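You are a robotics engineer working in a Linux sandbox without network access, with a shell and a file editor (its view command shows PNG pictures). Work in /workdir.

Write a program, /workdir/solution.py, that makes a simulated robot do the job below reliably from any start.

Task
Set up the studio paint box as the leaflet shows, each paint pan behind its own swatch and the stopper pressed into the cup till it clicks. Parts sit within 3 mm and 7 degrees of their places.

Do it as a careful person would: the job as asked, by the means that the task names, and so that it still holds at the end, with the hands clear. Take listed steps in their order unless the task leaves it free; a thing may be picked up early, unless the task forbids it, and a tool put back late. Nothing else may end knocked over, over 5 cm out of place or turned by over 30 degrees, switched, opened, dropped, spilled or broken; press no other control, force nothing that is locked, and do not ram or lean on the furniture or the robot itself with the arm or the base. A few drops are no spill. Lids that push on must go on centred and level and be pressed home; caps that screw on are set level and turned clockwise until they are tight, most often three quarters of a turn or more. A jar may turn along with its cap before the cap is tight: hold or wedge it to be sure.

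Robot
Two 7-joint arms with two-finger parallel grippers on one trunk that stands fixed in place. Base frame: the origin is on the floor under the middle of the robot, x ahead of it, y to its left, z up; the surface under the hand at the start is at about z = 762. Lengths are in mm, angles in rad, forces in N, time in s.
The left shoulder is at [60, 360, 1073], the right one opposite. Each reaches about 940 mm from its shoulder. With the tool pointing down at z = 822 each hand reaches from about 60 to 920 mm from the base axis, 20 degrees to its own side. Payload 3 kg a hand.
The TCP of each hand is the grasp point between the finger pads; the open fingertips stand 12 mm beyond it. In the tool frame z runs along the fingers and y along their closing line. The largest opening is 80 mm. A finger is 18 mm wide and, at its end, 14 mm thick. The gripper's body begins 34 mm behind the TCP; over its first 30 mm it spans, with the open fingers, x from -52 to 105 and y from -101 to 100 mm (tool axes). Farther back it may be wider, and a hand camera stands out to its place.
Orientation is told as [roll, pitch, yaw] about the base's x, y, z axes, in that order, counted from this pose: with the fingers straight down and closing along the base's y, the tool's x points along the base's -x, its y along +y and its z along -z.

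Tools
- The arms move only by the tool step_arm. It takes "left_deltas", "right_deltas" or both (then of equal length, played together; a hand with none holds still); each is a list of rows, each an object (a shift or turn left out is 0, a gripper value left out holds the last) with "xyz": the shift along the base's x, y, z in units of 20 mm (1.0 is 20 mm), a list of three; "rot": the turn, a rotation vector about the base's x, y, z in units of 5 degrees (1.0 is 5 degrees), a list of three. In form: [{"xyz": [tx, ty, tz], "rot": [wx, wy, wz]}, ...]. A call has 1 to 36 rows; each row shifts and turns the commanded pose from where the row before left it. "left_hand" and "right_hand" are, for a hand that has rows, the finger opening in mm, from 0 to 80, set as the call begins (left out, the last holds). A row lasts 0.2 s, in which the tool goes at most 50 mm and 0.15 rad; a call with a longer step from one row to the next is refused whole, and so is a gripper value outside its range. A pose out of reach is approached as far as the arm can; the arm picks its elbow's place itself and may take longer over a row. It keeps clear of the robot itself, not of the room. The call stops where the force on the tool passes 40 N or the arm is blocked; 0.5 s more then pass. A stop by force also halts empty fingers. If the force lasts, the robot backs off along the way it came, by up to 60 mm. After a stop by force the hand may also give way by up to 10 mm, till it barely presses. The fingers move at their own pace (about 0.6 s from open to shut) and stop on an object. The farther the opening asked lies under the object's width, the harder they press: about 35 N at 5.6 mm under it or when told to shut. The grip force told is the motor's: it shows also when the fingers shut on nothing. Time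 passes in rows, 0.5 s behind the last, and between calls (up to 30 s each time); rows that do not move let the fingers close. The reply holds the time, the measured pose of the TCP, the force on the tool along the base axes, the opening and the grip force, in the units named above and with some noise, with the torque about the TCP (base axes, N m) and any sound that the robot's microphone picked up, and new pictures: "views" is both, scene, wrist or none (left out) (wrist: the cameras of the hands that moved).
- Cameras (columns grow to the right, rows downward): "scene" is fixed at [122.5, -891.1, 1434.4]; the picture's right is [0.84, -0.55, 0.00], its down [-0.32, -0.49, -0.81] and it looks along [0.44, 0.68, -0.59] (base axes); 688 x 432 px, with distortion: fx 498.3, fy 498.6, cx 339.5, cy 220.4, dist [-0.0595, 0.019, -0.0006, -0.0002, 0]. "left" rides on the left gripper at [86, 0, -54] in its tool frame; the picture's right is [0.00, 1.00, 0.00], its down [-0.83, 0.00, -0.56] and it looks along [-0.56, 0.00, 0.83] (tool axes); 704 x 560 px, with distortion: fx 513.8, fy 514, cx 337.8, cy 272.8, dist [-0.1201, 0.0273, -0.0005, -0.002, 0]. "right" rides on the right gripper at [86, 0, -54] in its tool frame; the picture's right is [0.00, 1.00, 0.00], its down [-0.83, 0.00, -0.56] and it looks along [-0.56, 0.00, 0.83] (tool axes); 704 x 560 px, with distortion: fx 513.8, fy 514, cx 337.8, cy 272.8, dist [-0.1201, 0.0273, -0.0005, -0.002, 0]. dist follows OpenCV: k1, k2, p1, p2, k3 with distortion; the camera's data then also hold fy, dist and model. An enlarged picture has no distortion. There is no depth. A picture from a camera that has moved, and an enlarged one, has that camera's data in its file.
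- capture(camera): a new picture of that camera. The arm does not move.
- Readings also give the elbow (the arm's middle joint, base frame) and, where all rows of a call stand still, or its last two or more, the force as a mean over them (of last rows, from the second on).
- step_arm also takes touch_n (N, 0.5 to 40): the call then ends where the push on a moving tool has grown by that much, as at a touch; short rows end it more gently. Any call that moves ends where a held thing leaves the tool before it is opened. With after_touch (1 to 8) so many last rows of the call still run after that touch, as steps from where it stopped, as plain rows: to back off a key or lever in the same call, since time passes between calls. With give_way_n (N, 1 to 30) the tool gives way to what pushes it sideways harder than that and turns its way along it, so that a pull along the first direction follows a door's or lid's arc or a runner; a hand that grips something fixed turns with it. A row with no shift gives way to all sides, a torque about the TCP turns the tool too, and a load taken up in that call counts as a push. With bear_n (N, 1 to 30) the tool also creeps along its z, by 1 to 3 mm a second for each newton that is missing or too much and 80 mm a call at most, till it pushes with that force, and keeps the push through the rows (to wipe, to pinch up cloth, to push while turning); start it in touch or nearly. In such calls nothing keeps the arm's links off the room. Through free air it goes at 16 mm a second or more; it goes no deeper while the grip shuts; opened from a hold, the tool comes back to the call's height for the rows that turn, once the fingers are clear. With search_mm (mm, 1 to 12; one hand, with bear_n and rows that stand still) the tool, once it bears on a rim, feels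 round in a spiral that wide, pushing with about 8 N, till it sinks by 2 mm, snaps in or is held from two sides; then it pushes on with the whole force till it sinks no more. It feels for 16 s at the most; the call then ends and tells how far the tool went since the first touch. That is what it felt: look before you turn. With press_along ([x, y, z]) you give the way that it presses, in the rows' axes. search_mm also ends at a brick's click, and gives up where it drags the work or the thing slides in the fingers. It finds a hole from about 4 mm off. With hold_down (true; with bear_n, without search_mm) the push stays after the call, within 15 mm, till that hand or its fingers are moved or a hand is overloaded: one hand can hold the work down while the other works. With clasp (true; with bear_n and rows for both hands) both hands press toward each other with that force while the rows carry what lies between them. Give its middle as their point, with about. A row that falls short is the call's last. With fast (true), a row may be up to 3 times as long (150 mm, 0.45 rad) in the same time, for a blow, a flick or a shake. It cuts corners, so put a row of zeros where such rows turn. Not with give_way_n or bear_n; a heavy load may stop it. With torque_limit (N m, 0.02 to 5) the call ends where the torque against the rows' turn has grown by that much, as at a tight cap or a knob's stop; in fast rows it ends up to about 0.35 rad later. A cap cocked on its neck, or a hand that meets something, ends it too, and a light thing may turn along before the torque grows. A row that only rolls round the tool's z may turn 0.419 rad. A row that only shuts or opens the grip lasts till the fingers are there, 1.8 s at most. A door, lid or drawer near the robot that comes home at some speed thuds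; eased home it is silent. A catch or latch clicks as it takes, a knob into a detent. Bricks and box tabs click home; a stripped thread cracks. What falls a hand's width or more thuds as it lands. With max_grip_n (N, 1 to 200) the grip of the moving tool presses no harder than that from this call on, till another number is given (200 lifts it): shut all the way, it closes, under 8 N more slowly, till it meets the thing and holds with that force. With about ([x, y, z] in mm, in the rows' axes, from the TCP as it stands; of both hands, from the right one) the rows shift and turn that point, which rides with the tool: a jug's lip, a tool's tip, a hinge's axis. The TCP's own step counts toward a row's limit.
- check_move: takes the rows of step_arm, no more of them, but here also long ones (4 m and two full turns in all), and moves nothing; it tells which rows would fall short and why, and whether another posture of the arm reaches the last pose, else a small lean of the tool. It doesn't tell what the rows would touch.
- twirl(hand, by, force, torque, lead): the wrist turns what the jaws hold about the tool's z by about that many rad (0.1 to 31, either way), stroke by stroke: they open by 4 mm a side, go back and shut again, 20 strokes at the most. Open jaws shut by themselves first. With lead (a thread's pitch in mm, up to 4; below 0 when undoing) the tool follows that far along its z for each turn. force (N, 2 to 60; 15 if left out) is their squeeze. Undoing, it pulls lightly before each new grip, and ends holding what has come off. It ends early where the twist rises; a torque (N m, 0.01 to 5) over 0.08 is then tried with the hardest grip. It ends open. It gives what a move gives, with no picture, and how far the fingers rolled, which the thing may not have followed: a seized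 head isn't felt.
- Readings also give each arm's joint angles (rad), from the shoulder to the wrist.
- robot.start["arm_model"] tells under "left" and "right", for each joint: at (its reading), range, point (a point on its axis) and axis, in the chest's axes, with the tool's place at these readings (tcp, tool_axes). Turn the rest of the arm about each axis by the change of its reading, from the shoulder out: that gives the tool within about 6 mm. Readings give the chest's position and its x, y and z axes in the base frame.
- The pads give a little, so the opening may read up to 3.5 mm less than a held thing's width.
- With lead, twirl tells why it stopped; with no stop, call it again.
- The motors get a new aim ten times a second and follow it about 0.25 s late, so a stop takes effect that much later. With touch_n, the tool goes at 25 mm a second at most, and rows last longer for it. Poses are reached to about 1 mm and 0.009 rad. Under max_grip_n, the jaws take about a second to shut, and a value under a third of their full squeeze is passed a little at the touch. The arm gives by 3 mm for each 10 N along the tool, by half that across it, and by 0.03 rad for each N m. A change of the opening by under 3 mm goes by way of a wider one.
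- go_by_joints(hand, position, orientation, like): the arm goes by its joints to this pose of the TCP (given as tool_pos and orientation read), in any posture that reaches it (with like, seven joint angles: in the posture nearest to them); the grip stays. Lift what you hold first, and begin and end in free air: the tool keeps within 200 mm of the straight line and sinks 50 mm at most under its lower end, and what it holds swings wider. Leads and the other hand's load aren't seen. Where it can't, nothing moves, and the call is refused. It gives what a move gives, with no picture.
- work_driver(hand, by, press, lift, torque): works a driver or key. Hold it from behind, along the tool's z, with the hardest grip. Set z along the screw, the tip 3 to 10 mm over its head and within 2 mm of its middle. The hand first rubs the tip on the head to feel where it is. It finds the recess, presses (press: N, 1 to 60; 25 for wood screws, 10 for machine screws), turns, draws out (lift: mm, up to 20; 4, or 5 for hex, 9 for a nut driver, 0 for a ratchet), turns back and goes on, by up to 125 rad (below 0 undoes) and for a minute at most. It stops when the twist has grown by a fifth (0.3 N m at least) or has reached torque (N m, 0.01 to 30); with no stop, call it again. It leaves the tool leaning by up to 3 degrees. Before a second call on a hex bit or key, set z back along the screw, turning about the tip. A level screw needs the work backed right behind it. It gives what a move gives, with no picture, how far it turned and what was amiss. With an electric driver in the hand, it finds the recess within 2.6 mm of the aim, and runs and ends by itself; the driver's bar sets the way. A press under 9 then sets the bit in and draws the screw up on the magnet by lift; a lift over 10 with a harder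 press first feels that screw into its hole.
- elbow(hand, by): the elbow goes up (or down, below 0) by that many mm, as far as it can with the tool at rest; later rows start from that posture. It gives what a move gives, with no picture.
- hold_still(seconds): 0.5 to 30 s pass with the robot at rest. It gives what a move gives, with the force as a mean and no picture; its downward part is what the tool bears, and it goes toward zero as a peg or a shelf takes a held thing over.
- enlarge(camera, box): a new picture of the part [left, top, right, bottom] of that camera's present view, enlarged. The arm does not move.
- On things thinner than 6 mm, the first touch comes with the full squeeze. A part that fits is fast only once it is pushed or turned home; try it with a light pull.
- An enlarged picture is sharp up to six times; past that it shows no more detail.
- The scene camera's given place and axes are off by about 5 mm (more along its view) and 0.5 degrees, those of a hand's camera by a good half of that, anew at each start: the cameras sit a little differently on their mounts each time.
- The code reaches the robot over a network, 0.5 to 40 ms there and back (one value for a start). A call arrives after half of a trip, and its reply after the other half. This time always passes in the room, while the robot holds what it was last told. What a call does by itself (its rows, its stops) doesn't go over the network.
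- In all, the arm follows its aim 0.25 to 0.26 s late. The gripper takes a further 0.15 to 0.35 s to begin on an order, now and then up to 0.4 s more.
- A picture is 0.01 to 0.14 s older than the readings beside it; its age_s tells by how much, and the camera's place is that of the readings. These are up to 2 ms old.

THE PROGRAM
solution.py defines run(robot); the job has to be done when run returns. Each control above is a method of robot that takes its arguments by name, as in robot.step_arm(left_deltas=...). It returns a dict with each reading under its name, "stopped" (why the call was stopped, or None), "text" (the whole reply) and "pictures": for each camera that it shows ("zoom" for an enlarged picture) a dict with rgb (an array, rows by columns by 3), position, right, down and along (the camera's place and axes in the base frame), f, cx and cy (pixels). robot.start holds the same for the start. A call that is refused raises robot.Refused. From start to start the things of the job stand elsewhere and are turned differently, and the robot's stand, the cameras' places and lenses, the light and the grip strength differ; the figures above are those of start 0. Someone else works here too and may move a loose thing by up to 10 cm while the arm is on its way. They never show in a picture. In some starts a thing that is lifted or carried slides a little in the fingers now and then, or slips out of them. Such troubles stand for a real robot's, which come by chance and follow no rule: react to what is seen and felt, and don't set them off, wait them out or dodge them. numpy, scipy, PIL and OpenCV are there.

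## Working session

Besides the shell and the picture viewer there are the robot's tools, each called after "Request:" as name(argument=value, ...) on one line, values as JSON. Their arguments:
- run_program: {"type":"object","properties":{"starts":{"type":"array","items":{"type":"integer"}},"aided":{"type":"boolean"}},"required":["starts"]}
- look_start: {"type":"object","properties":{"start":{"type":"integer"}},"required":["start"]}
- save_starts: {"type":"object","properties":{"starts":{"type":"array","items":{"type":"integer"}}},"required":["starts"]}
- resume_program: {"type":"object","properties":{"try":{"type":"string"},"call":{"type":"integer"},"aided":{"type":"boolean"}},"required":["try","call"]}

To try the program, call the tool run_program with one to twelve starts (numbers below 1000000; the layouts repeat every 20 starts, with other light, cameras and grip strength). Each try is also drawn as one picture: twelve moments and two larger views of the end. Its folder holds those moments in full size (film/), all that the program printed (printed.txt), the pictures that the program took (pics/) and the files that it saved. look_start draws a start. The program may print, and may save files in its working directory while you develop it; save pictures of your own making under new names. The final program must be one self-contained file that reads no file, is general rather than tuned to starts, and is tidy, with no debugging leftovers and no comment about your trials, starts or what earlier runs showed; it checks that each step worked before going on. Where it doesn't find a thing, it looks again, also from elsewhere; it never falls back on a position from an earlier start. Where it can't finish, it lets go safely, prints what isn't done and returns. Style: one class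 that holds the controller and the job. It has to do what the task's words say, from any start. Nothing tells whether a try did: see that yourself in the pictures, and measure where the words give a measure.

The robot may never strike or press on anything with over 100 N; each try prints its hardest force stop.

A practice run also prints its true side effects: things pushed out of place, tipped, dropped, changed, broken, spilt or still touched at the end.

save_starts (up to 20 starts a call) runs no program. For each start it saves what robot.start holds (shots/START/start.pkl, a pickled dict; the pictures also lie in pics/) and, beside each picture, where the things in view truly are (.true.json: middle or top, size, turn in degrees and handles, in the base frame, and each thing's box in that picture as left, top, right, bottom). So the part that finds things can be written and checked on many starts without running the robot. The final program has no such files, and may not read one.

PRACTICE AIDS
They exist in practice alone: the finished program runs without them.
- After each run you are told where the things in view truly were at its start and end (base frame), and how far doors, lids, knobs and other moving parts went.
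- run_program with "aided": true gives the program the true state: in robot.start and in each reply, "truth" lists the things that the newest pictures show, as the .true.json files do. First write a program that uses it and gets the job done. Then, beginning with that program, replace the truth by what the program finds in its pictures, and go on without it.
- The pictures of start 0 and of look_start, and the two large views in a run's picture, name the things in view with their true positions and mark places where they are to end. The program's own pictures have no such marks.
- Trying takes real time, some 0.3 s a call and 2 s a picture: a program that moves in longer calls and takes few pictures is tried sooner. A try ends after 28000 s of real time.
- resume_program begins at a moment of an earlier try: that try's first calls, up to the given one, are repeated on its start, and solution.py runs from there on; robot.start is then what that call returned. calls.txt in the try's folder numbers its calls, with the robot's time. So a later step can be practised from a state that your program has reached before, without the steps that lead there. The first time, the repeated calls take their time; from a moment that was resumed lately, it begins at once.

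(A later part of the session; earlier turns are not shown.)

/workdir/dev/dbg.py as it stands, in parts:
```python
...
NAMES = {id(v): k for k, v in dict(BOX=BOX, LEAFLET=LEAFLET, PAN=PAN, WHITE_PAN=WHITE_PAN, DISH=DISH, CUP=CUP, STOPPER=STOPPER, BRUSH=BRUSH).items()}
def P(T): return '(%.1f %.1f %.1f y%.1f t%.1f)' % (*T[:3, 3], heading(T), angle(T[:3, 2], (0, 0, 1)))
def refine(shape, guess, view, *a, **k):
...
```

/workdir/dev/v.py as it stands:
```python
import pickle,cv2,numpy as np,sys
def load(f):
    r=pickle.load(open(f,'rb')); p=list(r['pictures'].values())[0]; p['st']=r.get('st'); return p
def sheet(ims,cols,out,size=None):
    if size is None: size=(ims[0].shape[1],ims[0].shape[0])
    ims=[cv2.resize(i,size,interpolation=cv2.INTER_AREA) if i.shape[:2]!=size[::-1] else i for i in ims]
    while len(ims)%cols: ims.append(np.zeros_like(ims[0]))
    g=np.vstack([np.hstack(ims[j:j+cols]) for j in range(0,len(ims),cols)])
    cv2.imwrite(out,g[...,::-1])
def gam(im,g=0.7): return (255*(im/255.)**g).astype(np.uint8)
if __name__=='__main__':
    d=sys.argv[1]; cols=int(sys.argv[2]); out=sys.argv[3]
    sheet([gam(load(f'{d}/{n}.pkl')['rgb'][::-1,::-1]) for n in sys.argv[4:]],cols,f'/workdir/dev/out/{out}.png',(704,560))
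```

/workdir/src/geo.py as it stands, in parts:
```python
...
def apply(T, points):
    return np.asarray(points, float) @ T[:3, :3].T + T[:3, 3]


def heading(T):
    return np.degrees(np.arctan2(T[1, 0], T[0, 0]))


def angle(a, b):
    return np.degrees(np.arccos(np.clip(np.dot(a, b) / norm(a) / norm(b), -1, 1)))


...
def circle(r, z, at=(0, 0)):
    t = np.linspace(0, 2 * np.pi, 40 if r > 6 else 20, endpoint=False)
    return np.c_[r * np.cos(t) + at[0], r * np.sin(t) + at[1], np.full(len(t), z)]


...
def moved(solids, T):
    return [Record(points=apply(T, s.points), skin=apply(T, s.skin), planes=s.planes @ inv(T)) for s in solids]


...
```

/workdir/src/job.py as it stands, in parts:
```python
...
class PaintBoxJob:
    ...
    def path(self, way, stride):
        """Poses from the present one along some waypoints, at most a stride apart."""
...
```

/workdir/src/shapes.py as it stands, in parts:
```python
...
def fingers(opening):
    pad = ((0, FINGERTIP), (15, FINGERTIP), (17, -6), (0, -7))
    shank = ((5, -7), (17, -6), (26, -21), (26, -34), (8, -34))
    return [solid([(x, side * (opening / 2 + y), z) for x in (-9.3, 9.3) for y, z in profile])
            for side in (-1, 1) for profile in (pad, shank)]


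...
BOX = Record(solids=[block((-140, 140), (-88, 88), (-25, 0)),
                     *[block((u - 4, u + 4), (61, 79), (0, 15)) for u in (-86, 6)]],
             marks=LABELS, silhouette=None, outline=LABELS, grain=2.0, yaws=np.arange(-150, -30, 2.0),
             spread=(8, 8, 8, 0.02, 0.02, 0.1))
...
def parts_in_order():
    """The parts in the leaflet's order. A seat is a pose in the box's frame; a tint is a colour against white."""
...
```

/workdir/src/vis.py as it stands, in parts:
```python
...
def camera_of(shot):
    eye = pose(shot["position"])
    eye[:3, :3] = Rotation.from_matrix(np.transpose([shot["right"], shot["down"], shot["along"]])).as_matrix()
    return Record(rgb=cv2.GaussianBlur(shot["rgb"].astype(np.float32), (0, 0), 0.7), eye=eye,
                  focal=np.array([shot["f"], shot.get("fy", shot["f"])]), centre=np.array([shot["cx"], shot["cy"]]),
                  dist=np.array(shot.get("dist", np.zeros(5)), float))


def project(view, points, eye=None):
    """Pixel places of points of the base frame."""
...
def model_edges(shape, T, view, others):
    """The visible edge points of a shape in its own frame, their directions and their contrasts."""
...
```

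View /workdir/runs/006_start0/film.png

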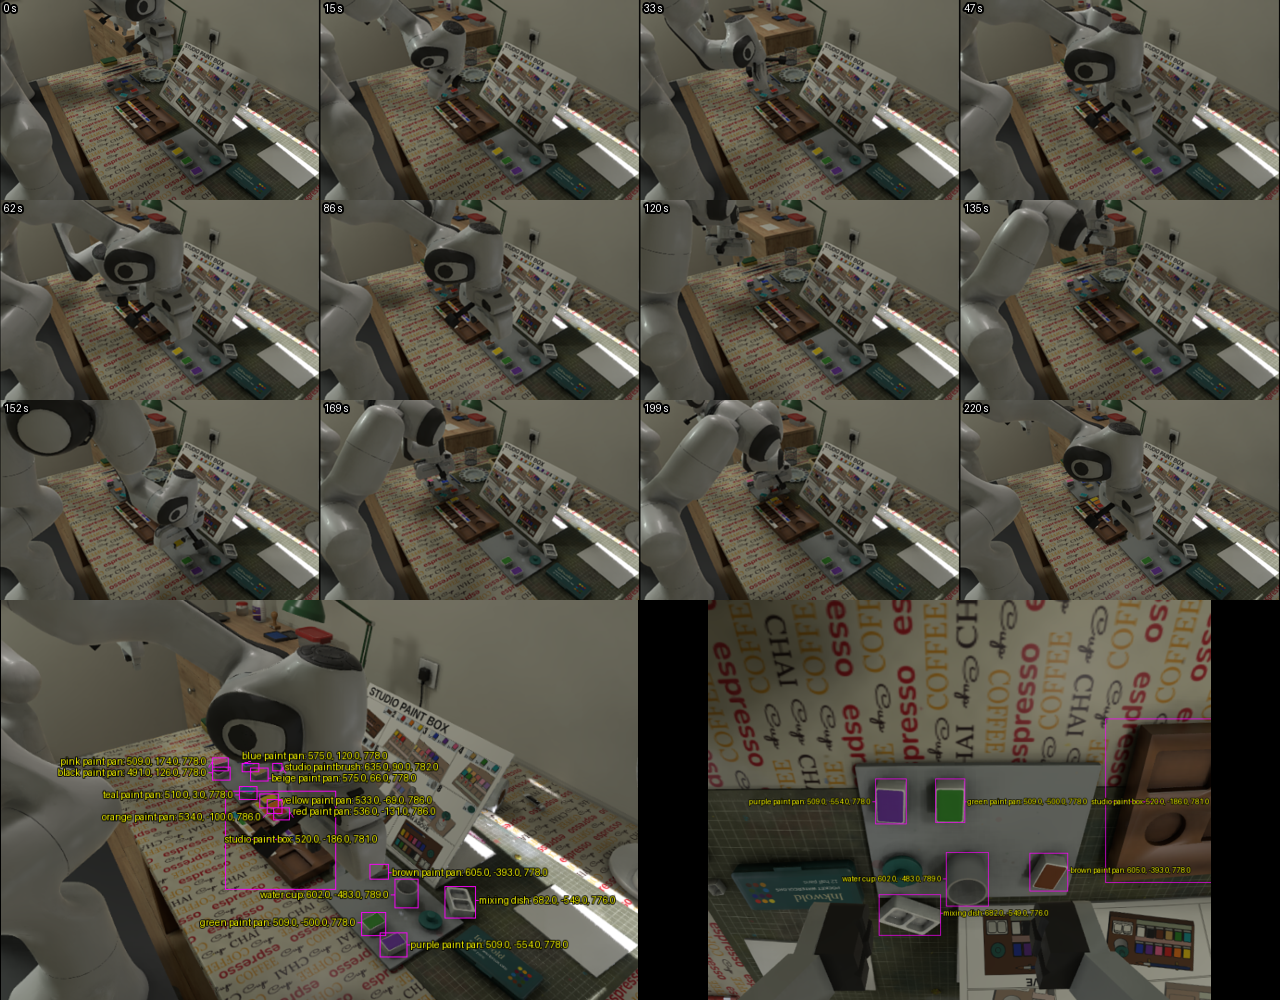

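```bash
cd /workdir/dev; ls ../runs/006_start0/pics | sed -n '7,12p;60,66p'; cat > lib.py <<'E'
import sys,time,json,pickle,glob; sys.path.insert(0,'/workdir/dev')
exec(''.join(open(f'/workdir/src/{n}.py').read() for n in ('geo','vis','shapes','job')))
from v import load,sheet,gam
np.set_printoptions(suppress=True,linewidth=200,precision=2)
def rundir(r): return glob.glob(f'/workdir/runs/{int(r):03d}_*')[0]
_V={}
def metas(r):
    if r not in _V: _V[r]={m['n']:m for m in pickle.load(open(rundir(r)+'/views.pkl','rb'))}
    return _V[r]
def getview(r,n):
    m=metas(r)[n]; f=glob.glob(f'{rundir(r)}/pics/{n:03d}_*.png')[0]
    j=json.load(open(f[:-3]+'json')); j['rgb']=cv2.imread(f)[...,::-1].copy()
    v=camera_of(j); v.raw=j['rgb']; v.eye=m['eye']; v.mounted=m['mounted']; v.fingers=moved(fingers(round(m['opening'])),m['tool']); v.m=m; return v
def around(v,but=None):
    m=v.m; S=[] if m['box'] is None else moved(BOX.solids,m['box'])
    for p in parts_in_order():
        if m['parts'][p.name] is not None and p.name!=but: S+=moved(p.shape.solids,m['parts'][p.name])
    return S
def draw(view,items,g=.7,title=''):
    im=np.ascontiguousarray(gam(view.raw,g)[::-1,::-1]); H,W=im.shape[:2]
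    for it in items:
        shape,T=it[:2]
        P,_,c,_=model_edges(shape,T,view,[])
        if len(P)==0: continue
        uv=[W-1,H-1]-project(view,apply(T,P))
        for (u,v),k in zip(uv,c): cv2.circle(im,(int(round(u*16)),int(round(v*16))),12,(255,0,0) if k<=0 else (255,255,0),-1,cv2.LINE_AA,4)
        if len(it)>2: cv2.putText(im,it[2],(max(0,int(uv[:,0].min())),max(12,int(uv[:,1].min())-2)),0,.45,(0,255,255),1,cv2.LINE_AA)
    cv2.putText(im,title,(5,H-8),0,.6,(0,255,0),2,cv2.LINE_AA)
    return im
def Pz(T): return '(%.1f %.1f %.1f y%.1f t%.1f)' % (*T[:3, 3], heading(T), angle(T[:3, 2], (0, 0, 1)))
E
cat > sh.py <<'E'
# sh.py cols run:n[:k] ...   k = index of logged fit, 'a' all over .5, '-' none; default best
from lib import *
ims=[]
for a in sys.argv[2:]:
    r,n,*k=a.split(':'); v=getview(r,int(n)); L=v.m['log']
    L=[] if k==['-'] or not L else [l for l in L if l[3]>.5] if k==['a'] else [L[int(k[0])]] if k else [max(L,key=lambda l:l[3])]
    ims.append(draw(v,[(globals()[l[0]],l[2],'%s %.2f'%(l[0][:3],l[3])) for l in L],title=a))
sheet(ims,int(sys.argv[1]),'/workdir/dev/out/a.png',(704,560))
E
python3 sh.py 3 6:36:a 6:47:a 6:5 6:93:0 6:93 6:90 6:22 6:65 6:100; python3 - <<'E'
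from lib import *
for l in metas('6')[36]['log']:
    if l[0]=='BRUSH': print(Pz(l[1]),Pz(l[2]),l[3:])
print(len(metas('6')[36]['log']))
for l in metas('6')[93]['log']: print(Pz(l[1]),Pz(l[2]),l[3:])
E
```

```text
003_right.json
003_right.png
006_right.json
006_right.png
009_right.json
009_right.png
060_zoom.png
062_zoom.json
062_zoom.png
063_zoom.json
063_zoom.png
064_zoom.json
064_zoom.png
(643.9 89.9 770.9 y90.0 t0.0) (647.1 90.7 763.6 y90.4 t0.9) (np.float64(0.5970588235294118), np.float64(0.9855072463768116))
131
(534.8 -99.7 791.0 y3.1 t1.3) (534.0 -98.7 793.5 y3.9 t4.8) (np.float64(0.6612903225806451), np.float64(0.8230088495575221))
(534.6 -96.9 791.3 y3.1 t12.1) (533.7 -98.2 793.3 y5.0 t5.4) (np.float64(0.6871508379888268), np.float64(0.7920353982300885))
(534.9 -102.6 791.3 y3.1 t12.1) (534.2 -99.2 792.1 y2.9 t0.7) (np.float64(0.9895833333333334), np.float64(0.8384279475982532))Traceback (most recent call last):
  File "/workdir/dev/sh.py", line 5, in <module>
    r,n,*k=a.split(':'); v=getview(r,int(n)); L=v.m['log']
                           ~~~~~~~^^^^^^^^^^
  File "/workdir/dev/lib.py", line 11, in getview
    m=metas(r)[n]; f=glob.glob(f'{rundir(r)}/pics/{n:03d}_*.png')[0]
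                     ~~~~~~~~~~~~~~~~~~~~~~~~~~~~~~~~~~~~~~~~~~~~^^^
IndexError: list index out of range
```

View /workdir/dev/out/a.png

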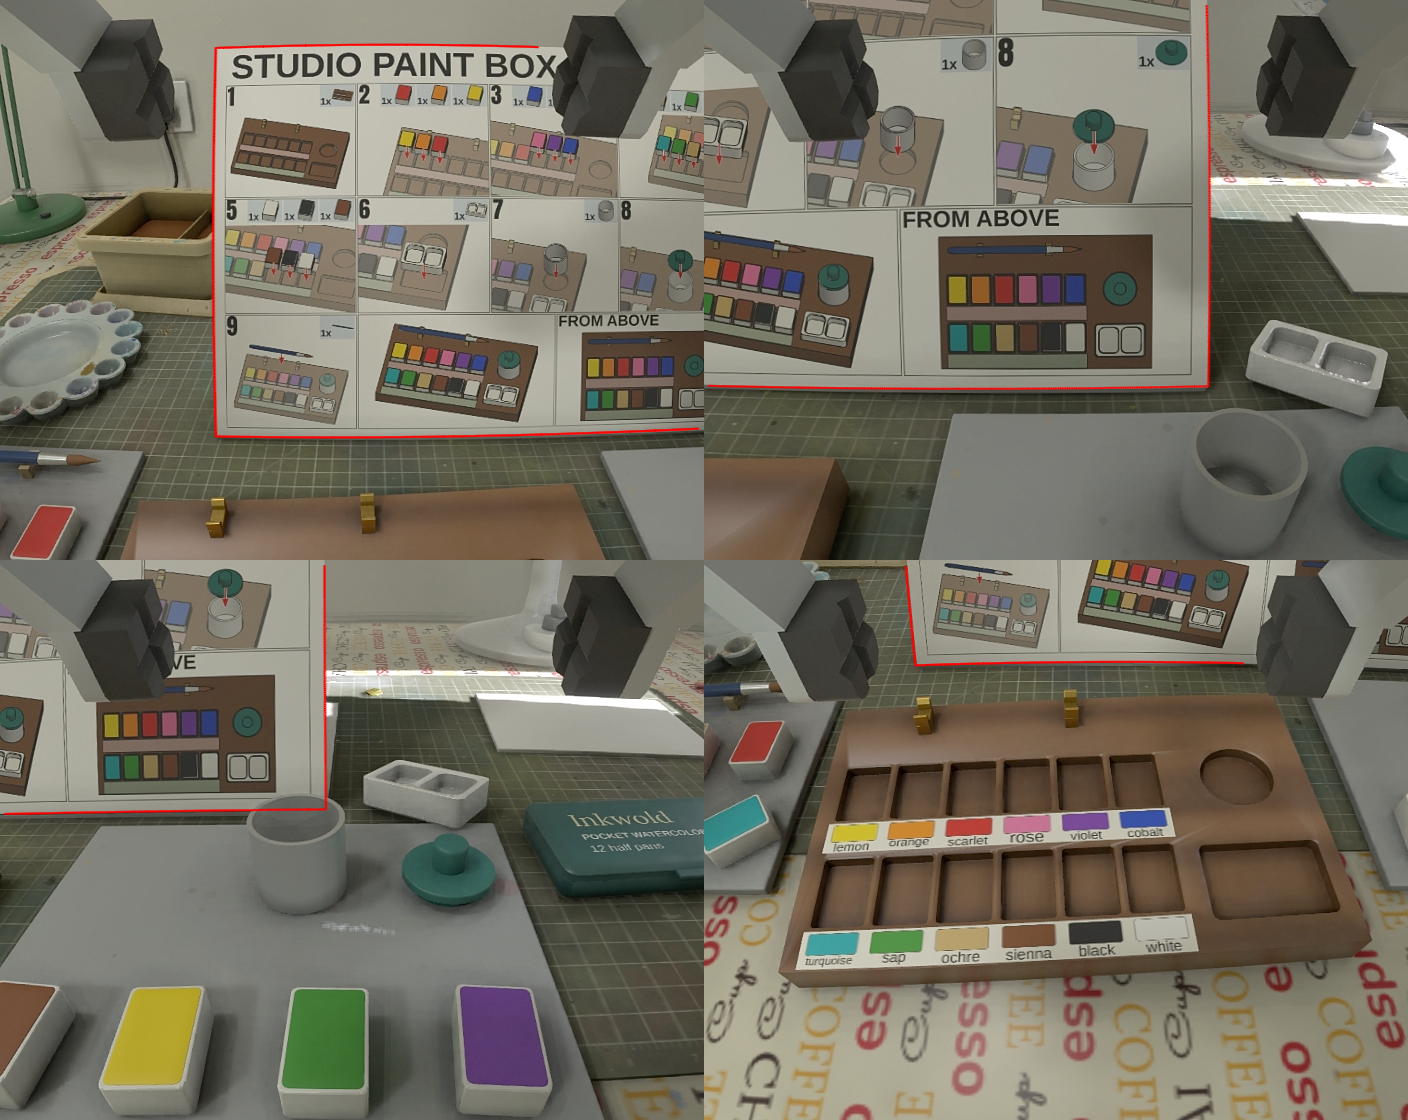

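```bash
cd /workdir; wc -l src/*.py dev/*; cat dev/build.sh; cat src/geo.py
```

```text
    154 src/geo.py
    625 src/job.py
    105 src/shapes.py
    159 src/vis.py
     60 dev/ba.py
     39 dev/base.py
      4 dev/build.sh
     79 dev/dbg.py
    111 dev/geo.py
     30 dev/lib.py
      0 dev/out
      8 dev/sh.py
     17 dev/t1.py
     53 dev/t10.py
     14 dev/t11.py
     16 dev/t12.py
     19 dev/t13.py
     27 dev/t2.py
     44 dev/t3.py
     24 dev/t4.py
     13 dev/t5.py
     51 dev/t6.py
     22 dev/t7.py
     12 dev/t8.py
     41 dev/t9.py
     13 dev/v.py
     97 dev/vis.py
   1837 total
#!/bin/bash
cd /workdir; cat src/geo.py src/vis.py src/shapes.py src/job.py > solution.py
if [ "$1" != final ]; then cat dev/dbg.py >> solution.py; echo "STOP = '$1'" >> solution.py; [ -n "$2" ] && cat $2 >> solution.py; fi
python3 -c "import solution"
"""Sets up the studio paint box: twelve pans, the dish, the cup, its stopper and the brush.

Things are found by fitting their edges to the hand cameras' pictures. Each part is measured before
it is picked and again in the fingers, lowered by touch, and looked at once more after it is let go.
"""
from functools import lru_cache
from itertools import product
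from types import SimpleNamespace as Record

import cv2
import numpy as np
from numpy.linalg import inv, norm
from scipy.spatial import ConvexHull
from scipy.spatial.transform import Rotation


# ---------------------------------------------------------------- geometry
# Poses are 4 x 4 matrices. Lengths are in mm; yaw, pitch and roll are in degrees.

def pose(xyz=(0, 0, 0), yaw=0.0, pitch=0.0, roll=0.0):
    T = np.eye(4)
    T[:3, :3] = Rotation.from_euler("ZYX", [yaw, pitch, roll], degrees=True).as_matrix()
    T[:3, 3] = xyz
    return T


def nudge(x):
    """The pose of a shift x[:3] with a rotation vector x[3:6]."""
    T = pose(x[:3])
    T[:3, :3] = cv2.Rodrigues(np.asarray(x[3:6], float))[0]
    return T


def gap(A, B):
    """Shift and rotation vector, along the base's axes, that lead from pose A to pose B."""
    return np.r_[B[:3, 3] - A[:3, 3], Rotation.from_matrix(B[:3, :3] @ A[:3, :3].T).as_rotvec()]


def advanced(T, x):
    """T after a shift and a turn about its own origin, both along the base's axes."""
    T = T.copy()
    T[:3, :3] = nudge(x)[:3, :3] @ T[:3, :3]
    T[:3, 3] += x[:3]
    return T


def raised(T, by):
    return pose((0, 0, by)) @ T


def backed(tool, by):
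    return tool @ pose((0, 0, -by))


def apply(T, points):
    return np.asarray(points, float) @ T[:3, :3].T + T[:3, 3]


def heading(T):
    return np.degrees(np.arctan2(T[1, 0], T[0, 0]))


def angle(a, b):
    return np.degrees(np.arccos(np.clip(np.dot(a, b) / norm(a) / norm(b), -1, 1)))


def distance(A, B):
    return norm(A[:3, 3] - B[:3, 3])


def ring(a, b, r, z, at=(0, 0)):
    """Rectangle with half sides a and b and corner radius r at height z, anticlockwise."""
    steps = 1 if r == 0 else 3 if r < 6 else 10
    loop = []
    for k, (sx, sy) in enumerate(((1, 1), (-1, 1), (-1, -1), (1, -1))):
        t = (k + np.linspace(0, 1, steps + 1)) * np.pi / 2
        loop.append(np.c_[sx * (a - r) + r * np.cos(t) + at[0],
                          sy * (b - r) + r * np.sin(t) + at[1], np.full(len(t), z)])
    return np.vstack(loop)


def circle(r, z, at=(0, 0)):
    t = np.linspace(0, 2 * np.pi, 40 if r > 6 else 20, endpoint=False)
    return np.c_[r * np.cos(t) + at[0], r * np.sin(t) + at[1], np.full(len(t), z)]


def trace(loop, step=1.2):
    """Evenly spaced points along a closed loop, and the loop's direction at each."""
    sides = np.roll(loop, -1, 0) - loop
    lengths = norm(sides, axis=1)
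    ends = np.cumsum(lengths)
    s = np.arange(step / 2, ends[-1], step)
    k = np.searchsorted(ends, s)
    along = sides[k] / lengths[k, None]
    return loop[k] + along * (s - ends[k] + lengths[k])[:, None], along


def marks(*loops):
    """Edge points, directions and contrasts of loops given as (loop, contrast)."""
    traced = [(*trace(loop), contrast) for loop, contrast in loops]
    return (np.vstack([points for points, _, _ in traced]), np.vstack([along for _, along, _ in traced]),
            np.concatenate([np.full(len(points), contrast) for points, _, contrast in traced]))


def solid(*loops):
    """The convex body round some loops: its corners, points along its edges and its bounding planes."""
    points = np.vstack(loops)
    hull = ConvexHull(points)
    edges = {tuple(sorted(pair)) for face in hull.simplices for pair in zip(face, np.roll(face, 1))}
    skin = np.vstack([np.linspace(points[i], points[j], min(int(norm(points[i] - points[j]) / 5) + 2, 60))
                      for i, j in edges])
    return Record(points=points[hull.vertices], skin=np.unique(skin.round(1), axis=0),
                  planes=np.unique(hull.equations.round(4), axis=0))


def block(x, y, z):
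    return solid([(a, b, c) for a in x for b in y for c in z])


def moved(solids, T):
    return [Record(points=apply(T, s.points), skin=apply(T, s.skin), planes=s.planes @ inv(T)) for s in solids]


def corners(solids):
    return np.vstack([s.points for s in solids])


def heights(points, s):
    """How far each point lies above each bounding plane of a solid."""
    return points @ s.planes[:, :3].T + s.planes[:, 3]


def apart(some, others, margin):
    """Whether two sets of solids keep the margin between them."""
    bounds = np.array([(s.points.min(0), s.points.max(0)) for s in others]).reshape(-1, 2, 3)
    for a in some:
        near = ((bounds[:, 0] - margin < a.points.max(0)) & (bounds[:, 1] + margin > a.points.min(0))).all(1)
        for b in (others[k] for k in np.flatnonzero(near)):
            if heights(a.points, b).min(0).max() > margin:
                continue
            if min(heights(a.skin, b).max(1).min(), heights(b.skin, a).max(1).min()) < margin:
                return False
    return True


def hidden(points, eye, solids, margin):
    """Which points a solid, grown by the margin, hides from the eye."""
    hid = np.zeros(len(points), bool)
    for s in solids:
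        height = heights(points, s) - margin
        rate = (eye - points) @ s.planes[:, :3].T + 1e-9
        t = -height / rate
        hid |= np.where(rate < 0, t, 0).max(1).clip(0) < np.where(rate > 0, t, 1).min(1)
    return hidwc: dev/out: Is a directory
```

```bash
cd /workdir; cat src/vis.py
```

```text
# ---------------------------------------------------------------- vision
# A view is a picture with its camera. An edge's contrast is 1 where it gets whiter outward,
# -1 where it gets darker outward and 0 where either may be.

def camera_of(shot):
    eye = pose(shot["position"])
    eye[:3, :3] = Rotation.from_matrix(np.transpose([shot["right"], shot["down"], shot["along"]])).as_matrix()
    return Record(rgb=cv2.GaussianBlur(shot["rgb"].astype(np.float32), (0, 0), 0.7), eye=eye,
                  focal=np.array([shot["f"], shot.get("fy", shot["f"])]), centre=np.array([shot["cx"], shot["cy"]]),
                  dist=np.array(shot.get("dist", np.zeros(5)), float))


def project(view, points, eye=None):
    """Pixel places of points of the base frame."""
    q = apply(inv(view.eye if eye is None else eye), points)
    depth = np.maximum(q[..., 2], 1.0)
    x, y = (q[..., 0] / depth).clip(-1.5, 1.5), (q[..., 1] / depth).clip(-1.5, 1.5)
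    k1, k2, p1, p2, k3 = view.dist
    r = x * x + y * y
    gain = 1 + r * (k1 + r * (k2 + r * k3))
    return np.stack([x * gain + 2 * p1 * x * y + p2 * (r + 2 * x * x),
                     y * gain + 2 * p2 * x * y + p1 * (r + 2 * y * y)], -1) * view.focal + view.centre


def sample(image, uv):
    values = cv2.remap(image, uv.reshape(-1, *uv.shape[-2:]).astype(np.float32), None, cv2.INTER_LINEAR,
                       borderMode=cv2.BORDER_REPLICATE)
    return values.reshape(uv.shape[:-1] + image.shape[2:])


def in_sight(view, uv):
    return ((uv > 5) & (uv < np.array(view.rgb.shape[1::-1]) - 6)).all(-1)


def colour_at(view, points):
    return np.median(sample(view.rgb, project(view, points)), 0)


def colour_gap(a, b):
    """How unlike two colours are; hue counts for more than brightness."""
    ratio = np.log((a + 10) / (b + 10))
    return np.hypot(norm(ratio - ratio.mean()), 0.4 * ratio.mean())


def sightings(shape, view, level, count):
    """Poses, standing at the given level, at which the top of a shape matches the picture best."""
    z = level + shape.outline[0][0, 2]
    eye, ray = view.eye[:3, 3], view.eye[:3, 2]
    depth = (z - eye[2]) / ray[2]
    ticks = np.arange(-0.85 * depth, 0.85 * depth, shape.grain)
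    grid = np.dstack([*np.meshgrid(ticks, ticks), np.zeros((len(ticks),) * 2)]) + eye + depth * ray
    uv = project(view, grid)
    blur = max(0.1, 0.4 * shape.grain * view.focal[0] / depth)
    plan = sample(cv2.GaussianBlur(view.rgb, (0, 0), blur), uv)
    slope = (cv2.Sobel(plan, -1, 1, 0) + 1j * cv2.Sobel(plan, -1, 0, 1)) / 8
    field = (slope ** 2).mean(2) / ((abs(slope) ** 2).mean(2) + 2.0 ** 2) * in_sight(view, uv)
    fields = [cv2.GaussianBlur(part.astype(np.float32), (0, 0), 0.6) for part in (field.real, field.imag)]
    half = int(norm(shape.outline[0][:, :2], axis=1).max() / shape.grain) + 2
    best, best_yaw = np.zeros(field.shape), np.zeros(field.shape)
    for yaw in shape.yaws:
        points, along = (apply(pose(yaw=yaw), column) for column in shape.outline[:2])
        i, j = np.rint(points[:, :2] / shape.grain).astype(int).T + half
        kernel = np.zeros((2 * half + 1,) * 2, complex)
        np.add.at(kernel, (j, i), (along[:, 1] - 1j * along[:, 0]) ** 2 / len(points))
        score = sum(cv2.filter2D(f, -1, k, borderType=cv2.BORDER_CONSTANT)
                    for f, k in zip(fields, (kernel.real, kernel.imag)))
        best_yaw[score > best], best = yaw, np.maximum(best, score)
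    j, i = np.nonzero((best == cv2.dilate(best, np.ones((9, 9)))) & (best > 0.2))
    return [pose((*grid[j[k], i[k], :2], level), best_yaw[j[k], i[k]]) for k in np.argsort(-best[j, i])[:count]]


def brightest_outline(shape, view, places, yaws):
    """Of some poses, the one at which a shape's marks have white within and dark without."""
    points, along, _ = (column[::10] for column in shape.marks)
    outward = np.cross(along, shape.solids[0].planes[heights(points, shape.solids[0]).min(0).argmax(), :3])
    white = cv2.GaussianBlur(view.rgb.min(2), (0, 0), 1.5)
    best = []
    for yaw in yaws:
        inner, outer = (project(view, places[:, None] + apply(pose(yaw=yaw), points + side * outward))
                        for side in (-3, 3))
        score = (np.tanh((sample(white, inner) - sample(white, outer)) / 25) * in_sight(view, outer)).mean(1)
        best.append((score.max(), yaw, score.argmax()))
    _, yaw, k = max(best)
    return pose(places[k], yaw)


def model_edges(shape, T, view, others):
    """The visible edge points of a shape in its own frame, their directions and their contrasts."""
    edges = [shape.marks] if shape.marks else []
    for s in shape.solids if shape.silhouette is not None else []:
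        q = apply(inv(view.eye) @ T, s.points)
        outermost = cv2.convexHull((q[:, :2] / q[:, 2:]).astype(np.float32), None, True, False)[:, 0]
        edges.append(marks((s.points[outermost], shape.silhouette)))
    points, along, contrast = (np.concatenate(column) for column in zip(*edges))
    eye = view.eye[:3, 3]
    keep = in_sight(view, project(view, apply(T, points)))
    keep &= ~hidden(points, apply(inv(T), eye), shape.solids, -0.25)
    keep &= ~hidden(apply(T, points), eye, view.fingers + list(others), 0.3)
    return points[keep], along[keep], contrast[keep], keep.mean()


def find_edges(shape, T, view, others, reach):
    """For each visible edge point of a shape, the picture's best edge within reach mm of it."""
    points, along, contrast, share = model_edges(shape, T, view, others)
    if len(points) < 30:
        return None
    uv = project(view, apply(T, points))
    tangent = project(view, apply(T, points + 0.1 * along)) - uv
    tangent /= norm(tangent, axis=1, keepdims=True) + 1e-9
    normal = np.c_[-tangent[:, 1], tangent[:, 0]]
    scale = view.focal[0] / np.median(apply(inv(view.eye) @ T, points)[:, 2])
    span = max(reach * scale, 1.5)
    s = np.arange(-np.ceil(span) - 2, np.ceil(span) + 2.1, 0.5)
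    line = uv[:, None] + s[:, None] * normal[:, None]
    profile = np.mean([sample(view.rgb, line + k * tangent[:, None]) for k in (-1.5, 0, 1.5)], 0)
    slope, s = profile[:, 4:] - profile[:, :-4], s[2:-2]
    white = profile.min(2)
    strength = np.where(contrast[:, None] == 0, norm(slope, axis=2) / np.sqrt(3),
                        contrast[:, None] * (white[:, 4:] - white[:, :-4]))
    peak = (strength[:, 1:-1] >= strength[:, :-2]) & (strength[:, 1:-1] > strength[:, 2:])
    merit = np.sqrt(strength[:, 1:-1].clip(0)) * peak * np.exp(-0.5 * (s[1:-1] / span) ** 2)
    row, k = np.arange(len(uv)), merit.argmax(1) + 1
    before, top, after = (strength[row, k + i] for i in (-1, 0, 1))
    offset = s[k] + (0.25 * (before - after) / np.minimum(before - 2 * top + after, -1e-6)).clip(-0.5, 0.5)
    weight = (merit.max(1) > 0) * ((top - 2.0) / 8.0).clip(0, 1)
    return Record(points=points, uv=uv + offset[:, None] * normal, normal=normal, weight=weight,
                  scale=scale, share=share)


def misfit(edges, T, view, eye=None):
    """How far, in mm, the shape's edge points lie from the edges found for them."""
    return ((project(view, apply(T, edges.points), eye) - edges.uv) * edges.normal).sum(1) / edges.scale


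def solve(residual, weight, spread, soft, x):
    """Robust least squares; each unknown is expected within its spread of 0."""
    spread = np.asarray(spread, float)
    r = residual(x)
    J = np.array([(residual(x + step) - r) * 1e3 for step in np.diag(spread) * 1e-3]).T
    y = np.zeros(len(x))
    for _ in range(6):
        w = weight / (1 + ((r + J @ y) / soft) ** 2) / 0.5 ** 2
        y = np.linalg.solve(J.T @ (J * w[:, None]) + np.eye(len(x)), -J.T @ (w * r) - x / spread)
    return x + y * spread


def refine(shape, guess, view, others=(), reaches=(4, 2.5, 1.5, 1, 0.7, 0.6)):
    """Fit a shape to the edges in a picture: its pose, the share of its edges in sight, and of those that agree."""
    x = np.zeros(6)
    for reach in reaches:
        edges = find_edges(shape, guess @ nudge(x), view, others, reach)
        if edges is None:
            return Record(pose=guess, share=0.0, score=0.0)
        x = solve(lambda x: misfit(edges, guess @ nudge(x), view), edges.weight, shape.spread, reach / 3, x)
    T = guess @ nudge(x)
    agree = (edges.weight > 0.1) & (abs(misfit(edges, T, view)) < max(0.35, 0.8 / edges.scale))
    return Record(pose=T, share=edges.share, score=agree.mean())
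```

```bash
cd /workdir; cat src/shapes.py
```

```text
# ---------------------------------------------------------------- the hand

DOWN = np.diag([-1.0, 1.0, -1.0, 1.0])          # the tool's axes with the fingers straight down
CAMERA_TILT = 34.18
MOUNT = pose((86, 0, -54), pitch=-CAMERA_TILT) @ pose(yaw=90)
FINGERTIP = 11.7                                # beyond the TCP
PALM = [solid(ring(20, 90, 0, -34), ring(22, 101, 0, -46), ring(28, 101, 0, -150)),
        block((20, 107), (-17, 17), (-105, -47)),
        block((-52, 0), (-18, 18), (-80, -44)),
        solid(ring(55, 55, 5, -105), ring(55, 55, 5, -260))]


@lru_cache(maxsize=None)
def fingers(opening):
    pad = ((0, FINGERTIP), (15, FINGERTIP), (17, -6), (0, -7))
    shank = ((5, -7), (17, -6), (26, -21), (26, -34), (8, -34))
    return [solid([(x, side * (opening / 2 + y), z) for x in (-9.3, 9.3) for y, z in profile])
            for side in (-1, 1) for profile in (pad, shank)]


def grips(tips, widths, shifts=(0,)):
    """Ways to hold an upright part, with the fingertips at a given height; widths are by the hand's yaw."""
    found = []
    for (yaw, width), pitch, shift in product(widths.items(), (0, -15, 15), shifts):
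        height = tips + 9 * abs(np.sin(np.radians(pitch)))
        tool = pose((0, 0, height), yaw) @ pose((shift, 0, 0), pitch=pitch) @ DOWN
        found.append(Record(pose=backed(tool, FINGERTIP), width=width, cost=abs(pitch) / 4 + abs(shift) / 4))
    return found


# ---------------------------------------------------------------- the things
# A shape has solids, and for the pictures: marks (edges on its surface), the contrast of its silhouette,
# the outline of its top with the grain and yaws at which that is searched for, a face that shows its
# colour, and the spread of its pose about a guess. A part also has turns that leave it the same and grips.

POCKET_DEPTH = 8
POCKETS = [(-116 + 31 * i, v) for v in (18, -46) for i in range(6)]
SWATCHES = [(u, v - 28.65) for u, v in POCKETS]
LABELS = marks(*[(ring(93, 9.5, 0, 0.4, (-38.5, v - 31.45)), -1) for v in (18, -46)],
               *[(ring(12.5, 5.6, 1, 0.4, at), 1) for at in SWATCHES[:-1]])
BOX_HEIGHT = 25.5
BOX = Record(solids=[block((-140, 140), (-88, 88), (-25, 0)),
                     *[block((u - 4, u + 4), (61, 79), (0, 15)) for u in (-86, 6)]],
             marks=LABELS, silhouette=None, outline=LABELS, grain=2.0, yaws=np.arange(-150, -30, 2.0),
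             spread=(8, 8, 8, 0.02, 0.02, 0.1))

BOARD = apply(pose((0, 0, 8), roll=60), ring(210, 148.5, 0, 0, (0, 148.5)))
LEAFLET = Record(solids=[solid(BOARD, BOARD * (1, 1, 0))], marks=marks((BOARD, -1)), silhouette=None,
                 spread=(8, 8, 0.3, 0.001, 0.001, 0.03))

HALF_TURNS = [pose(), pose(yaw=180)]
ALL_TURNS = [pose(yaw=yaw) for yaw in range(0, 360, 15)]

PAN = Record(solids=[solid(ring(18, 12, 1, 0), ring(19, 13, 2, 1), ring(19, 13, 2, 16.2), ring(18, 12, 1.5, 17))],
             marks=marks((ring(17.8, 11.8, 1.5, 17), 1)), silhouette=-1,
             outline=marks((ring(18.3, 12.3, 2, 17), 0)), grain=1.2, yaws=np.arange(0, 180, 6.0),
             face=circle(8, 17), spread=(8, 8, 8, 0.04, 0.04, 0.15),
             turns=HALF_TURNS, grips=grips(10, {90: 38, 0: 26}, (0, -5, 5)))
PAN_RIM = trace(ring(18.4, 12.4, 2, 16.6))[0]
WHITE_PAN = Record(**{**vars(PAN), "marks": marks((ring(18.9, 12.9, 2, 16.3), -1))})

DISH_TOP = marks((ring(32, 21, 4, 18), -1), *[(ring(12.4, 16.4, 5.5, 17.8, (x, 0)), 1) for x in (-14.75, 14.75)])
DISH = Record(solids=[solid(ring(30.5, 19.5, 2.5, 0), ring(32, 21, 4, 1.5), ring(32, 21, 4, 18))],
              marks=DISH_TOP, silhouette=-1, outline=DISH_TOP, grain=1.8, yaws=np.arange(0, 180, 5.0),
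              face=ring(29.5, 19, 4, 18), spread=(8, 8, 8, 0.04, 0.04, 0.15),
              turns=HALF_TURNS, grips=grips(10, {0: 42, 90: 64}, (0, -7, 7)))

CUP_RIM = marks((circle(21, 38), -1), (circle(18.8, 38), 1))
CUP = Record(solids=[solid(circle(19.8, 0), circle(21, 1.2), circle(21, 38))],
             marks=CUP_RIM, silhouette=-1, outline=CUP_RIM, grain=1.0, yaws=[0],
             face=circle(20, 38), spread=(8, 8, 8, 0.04, 0.04, 1e-5), turns=ALL_TURNS, grips=grips(24, {0: 42}))

STOPPER = Record(solids=[solid(circle(16, 0), circle(17.6, 2), circle(17.6, 7)),
                         solid(circle(21.5, 7.4), circle(21.5, 11), circle(20.5, 12)),
                         solid(circle(8, 12), circle(8, 23.8), circle(7, 24.8))],
                 marks=None, silhouette=0, outline=marks((circle(21.5, 9.5), 0)), grain=1.5, yaws=[0],
                 face=circle(15, 12), spread=(8, 8, 8, 0.04, 0.04, 1e-5), turns=ALL_TURNS,
                 grips=grips(13.5, {0: 16}))

BRUSH_PROFILE = [(-88, 2.8), (-80, 4.5), (40, 4.5), (62, 3.7), (69, 3.7), (88, 0.3)]
BRUSH = Record(solids=[solid(*[circle(r, x)[:, [2, 0, 1]] for x, r in BRUSH_PROFILE[a:b]])
                       for a, b in ((0, 3), (2, 4), (3, 6))],
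               marks=None, silhouette=0, grain=1.8, yaws=np.arange(0, 360, 2.5),
               outline=marks((np.array([(x, -r, 0) for x, r in BRUSH_PROFILE]
                                       + [(x, r, 0) for x, r in BRUSH_PROFILE[::-1]]), 0)),
               face=np.linspace((-78, 0, 0), (36, 0, 0), 20), spread=(8, 8, 8, 1e-5, 0.03, 0.1),
               turns=[pose(roll=roll) for roll in range(-24, 25, 4)],
               grips=[Record(pose=backed(pose((-14, 0, 0), yaw) @ DOWN, depth), width=9, cost=cost)
                      for yaw in (0, 180) for depth, cost in ((3, 0), (8, 2))])

PAINTS = ("yellow", "orange", "red", "pink", "purple", "blue", "teal", "green", "beige", "brown", "black", "white")


def parts_in_order():
    """The parts in the leaflet's order. A seat is a pose in the box's frame; a tint is a colour against white."""
    rows = [(paint + " pan", WHITE_PAN if paint == "white" else PAN, pose((u, v, -POCKET_DEPTH), 90), None)
            for paint, (u, v) in zip(PAINTS, POCKETS)]
    rows += [("dish", DISH, pose((98, -50, -POCKET_DEPTH)), (0.9, 0.9, 0.9)),
             ("cup", CUP, pose((98, 18, -POCKET_DEPTH)), (0.7, 0.7, 0.7)),
             ("stopper", STOPPER, pose((98, 18, 30.6 - POCKET_DEPTH)), (0.17, 0.38, 0.37)),
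             ("brush", BRUSH, pose((-40, 70, 12.3)), (0.2, 0.28, 0.45))]
    return [Record(name=name, shape=shape, seat=seat, tint=tint, pose=None, last_seen=None, home=False)
            for name, shape, seat, tint in rows]
```

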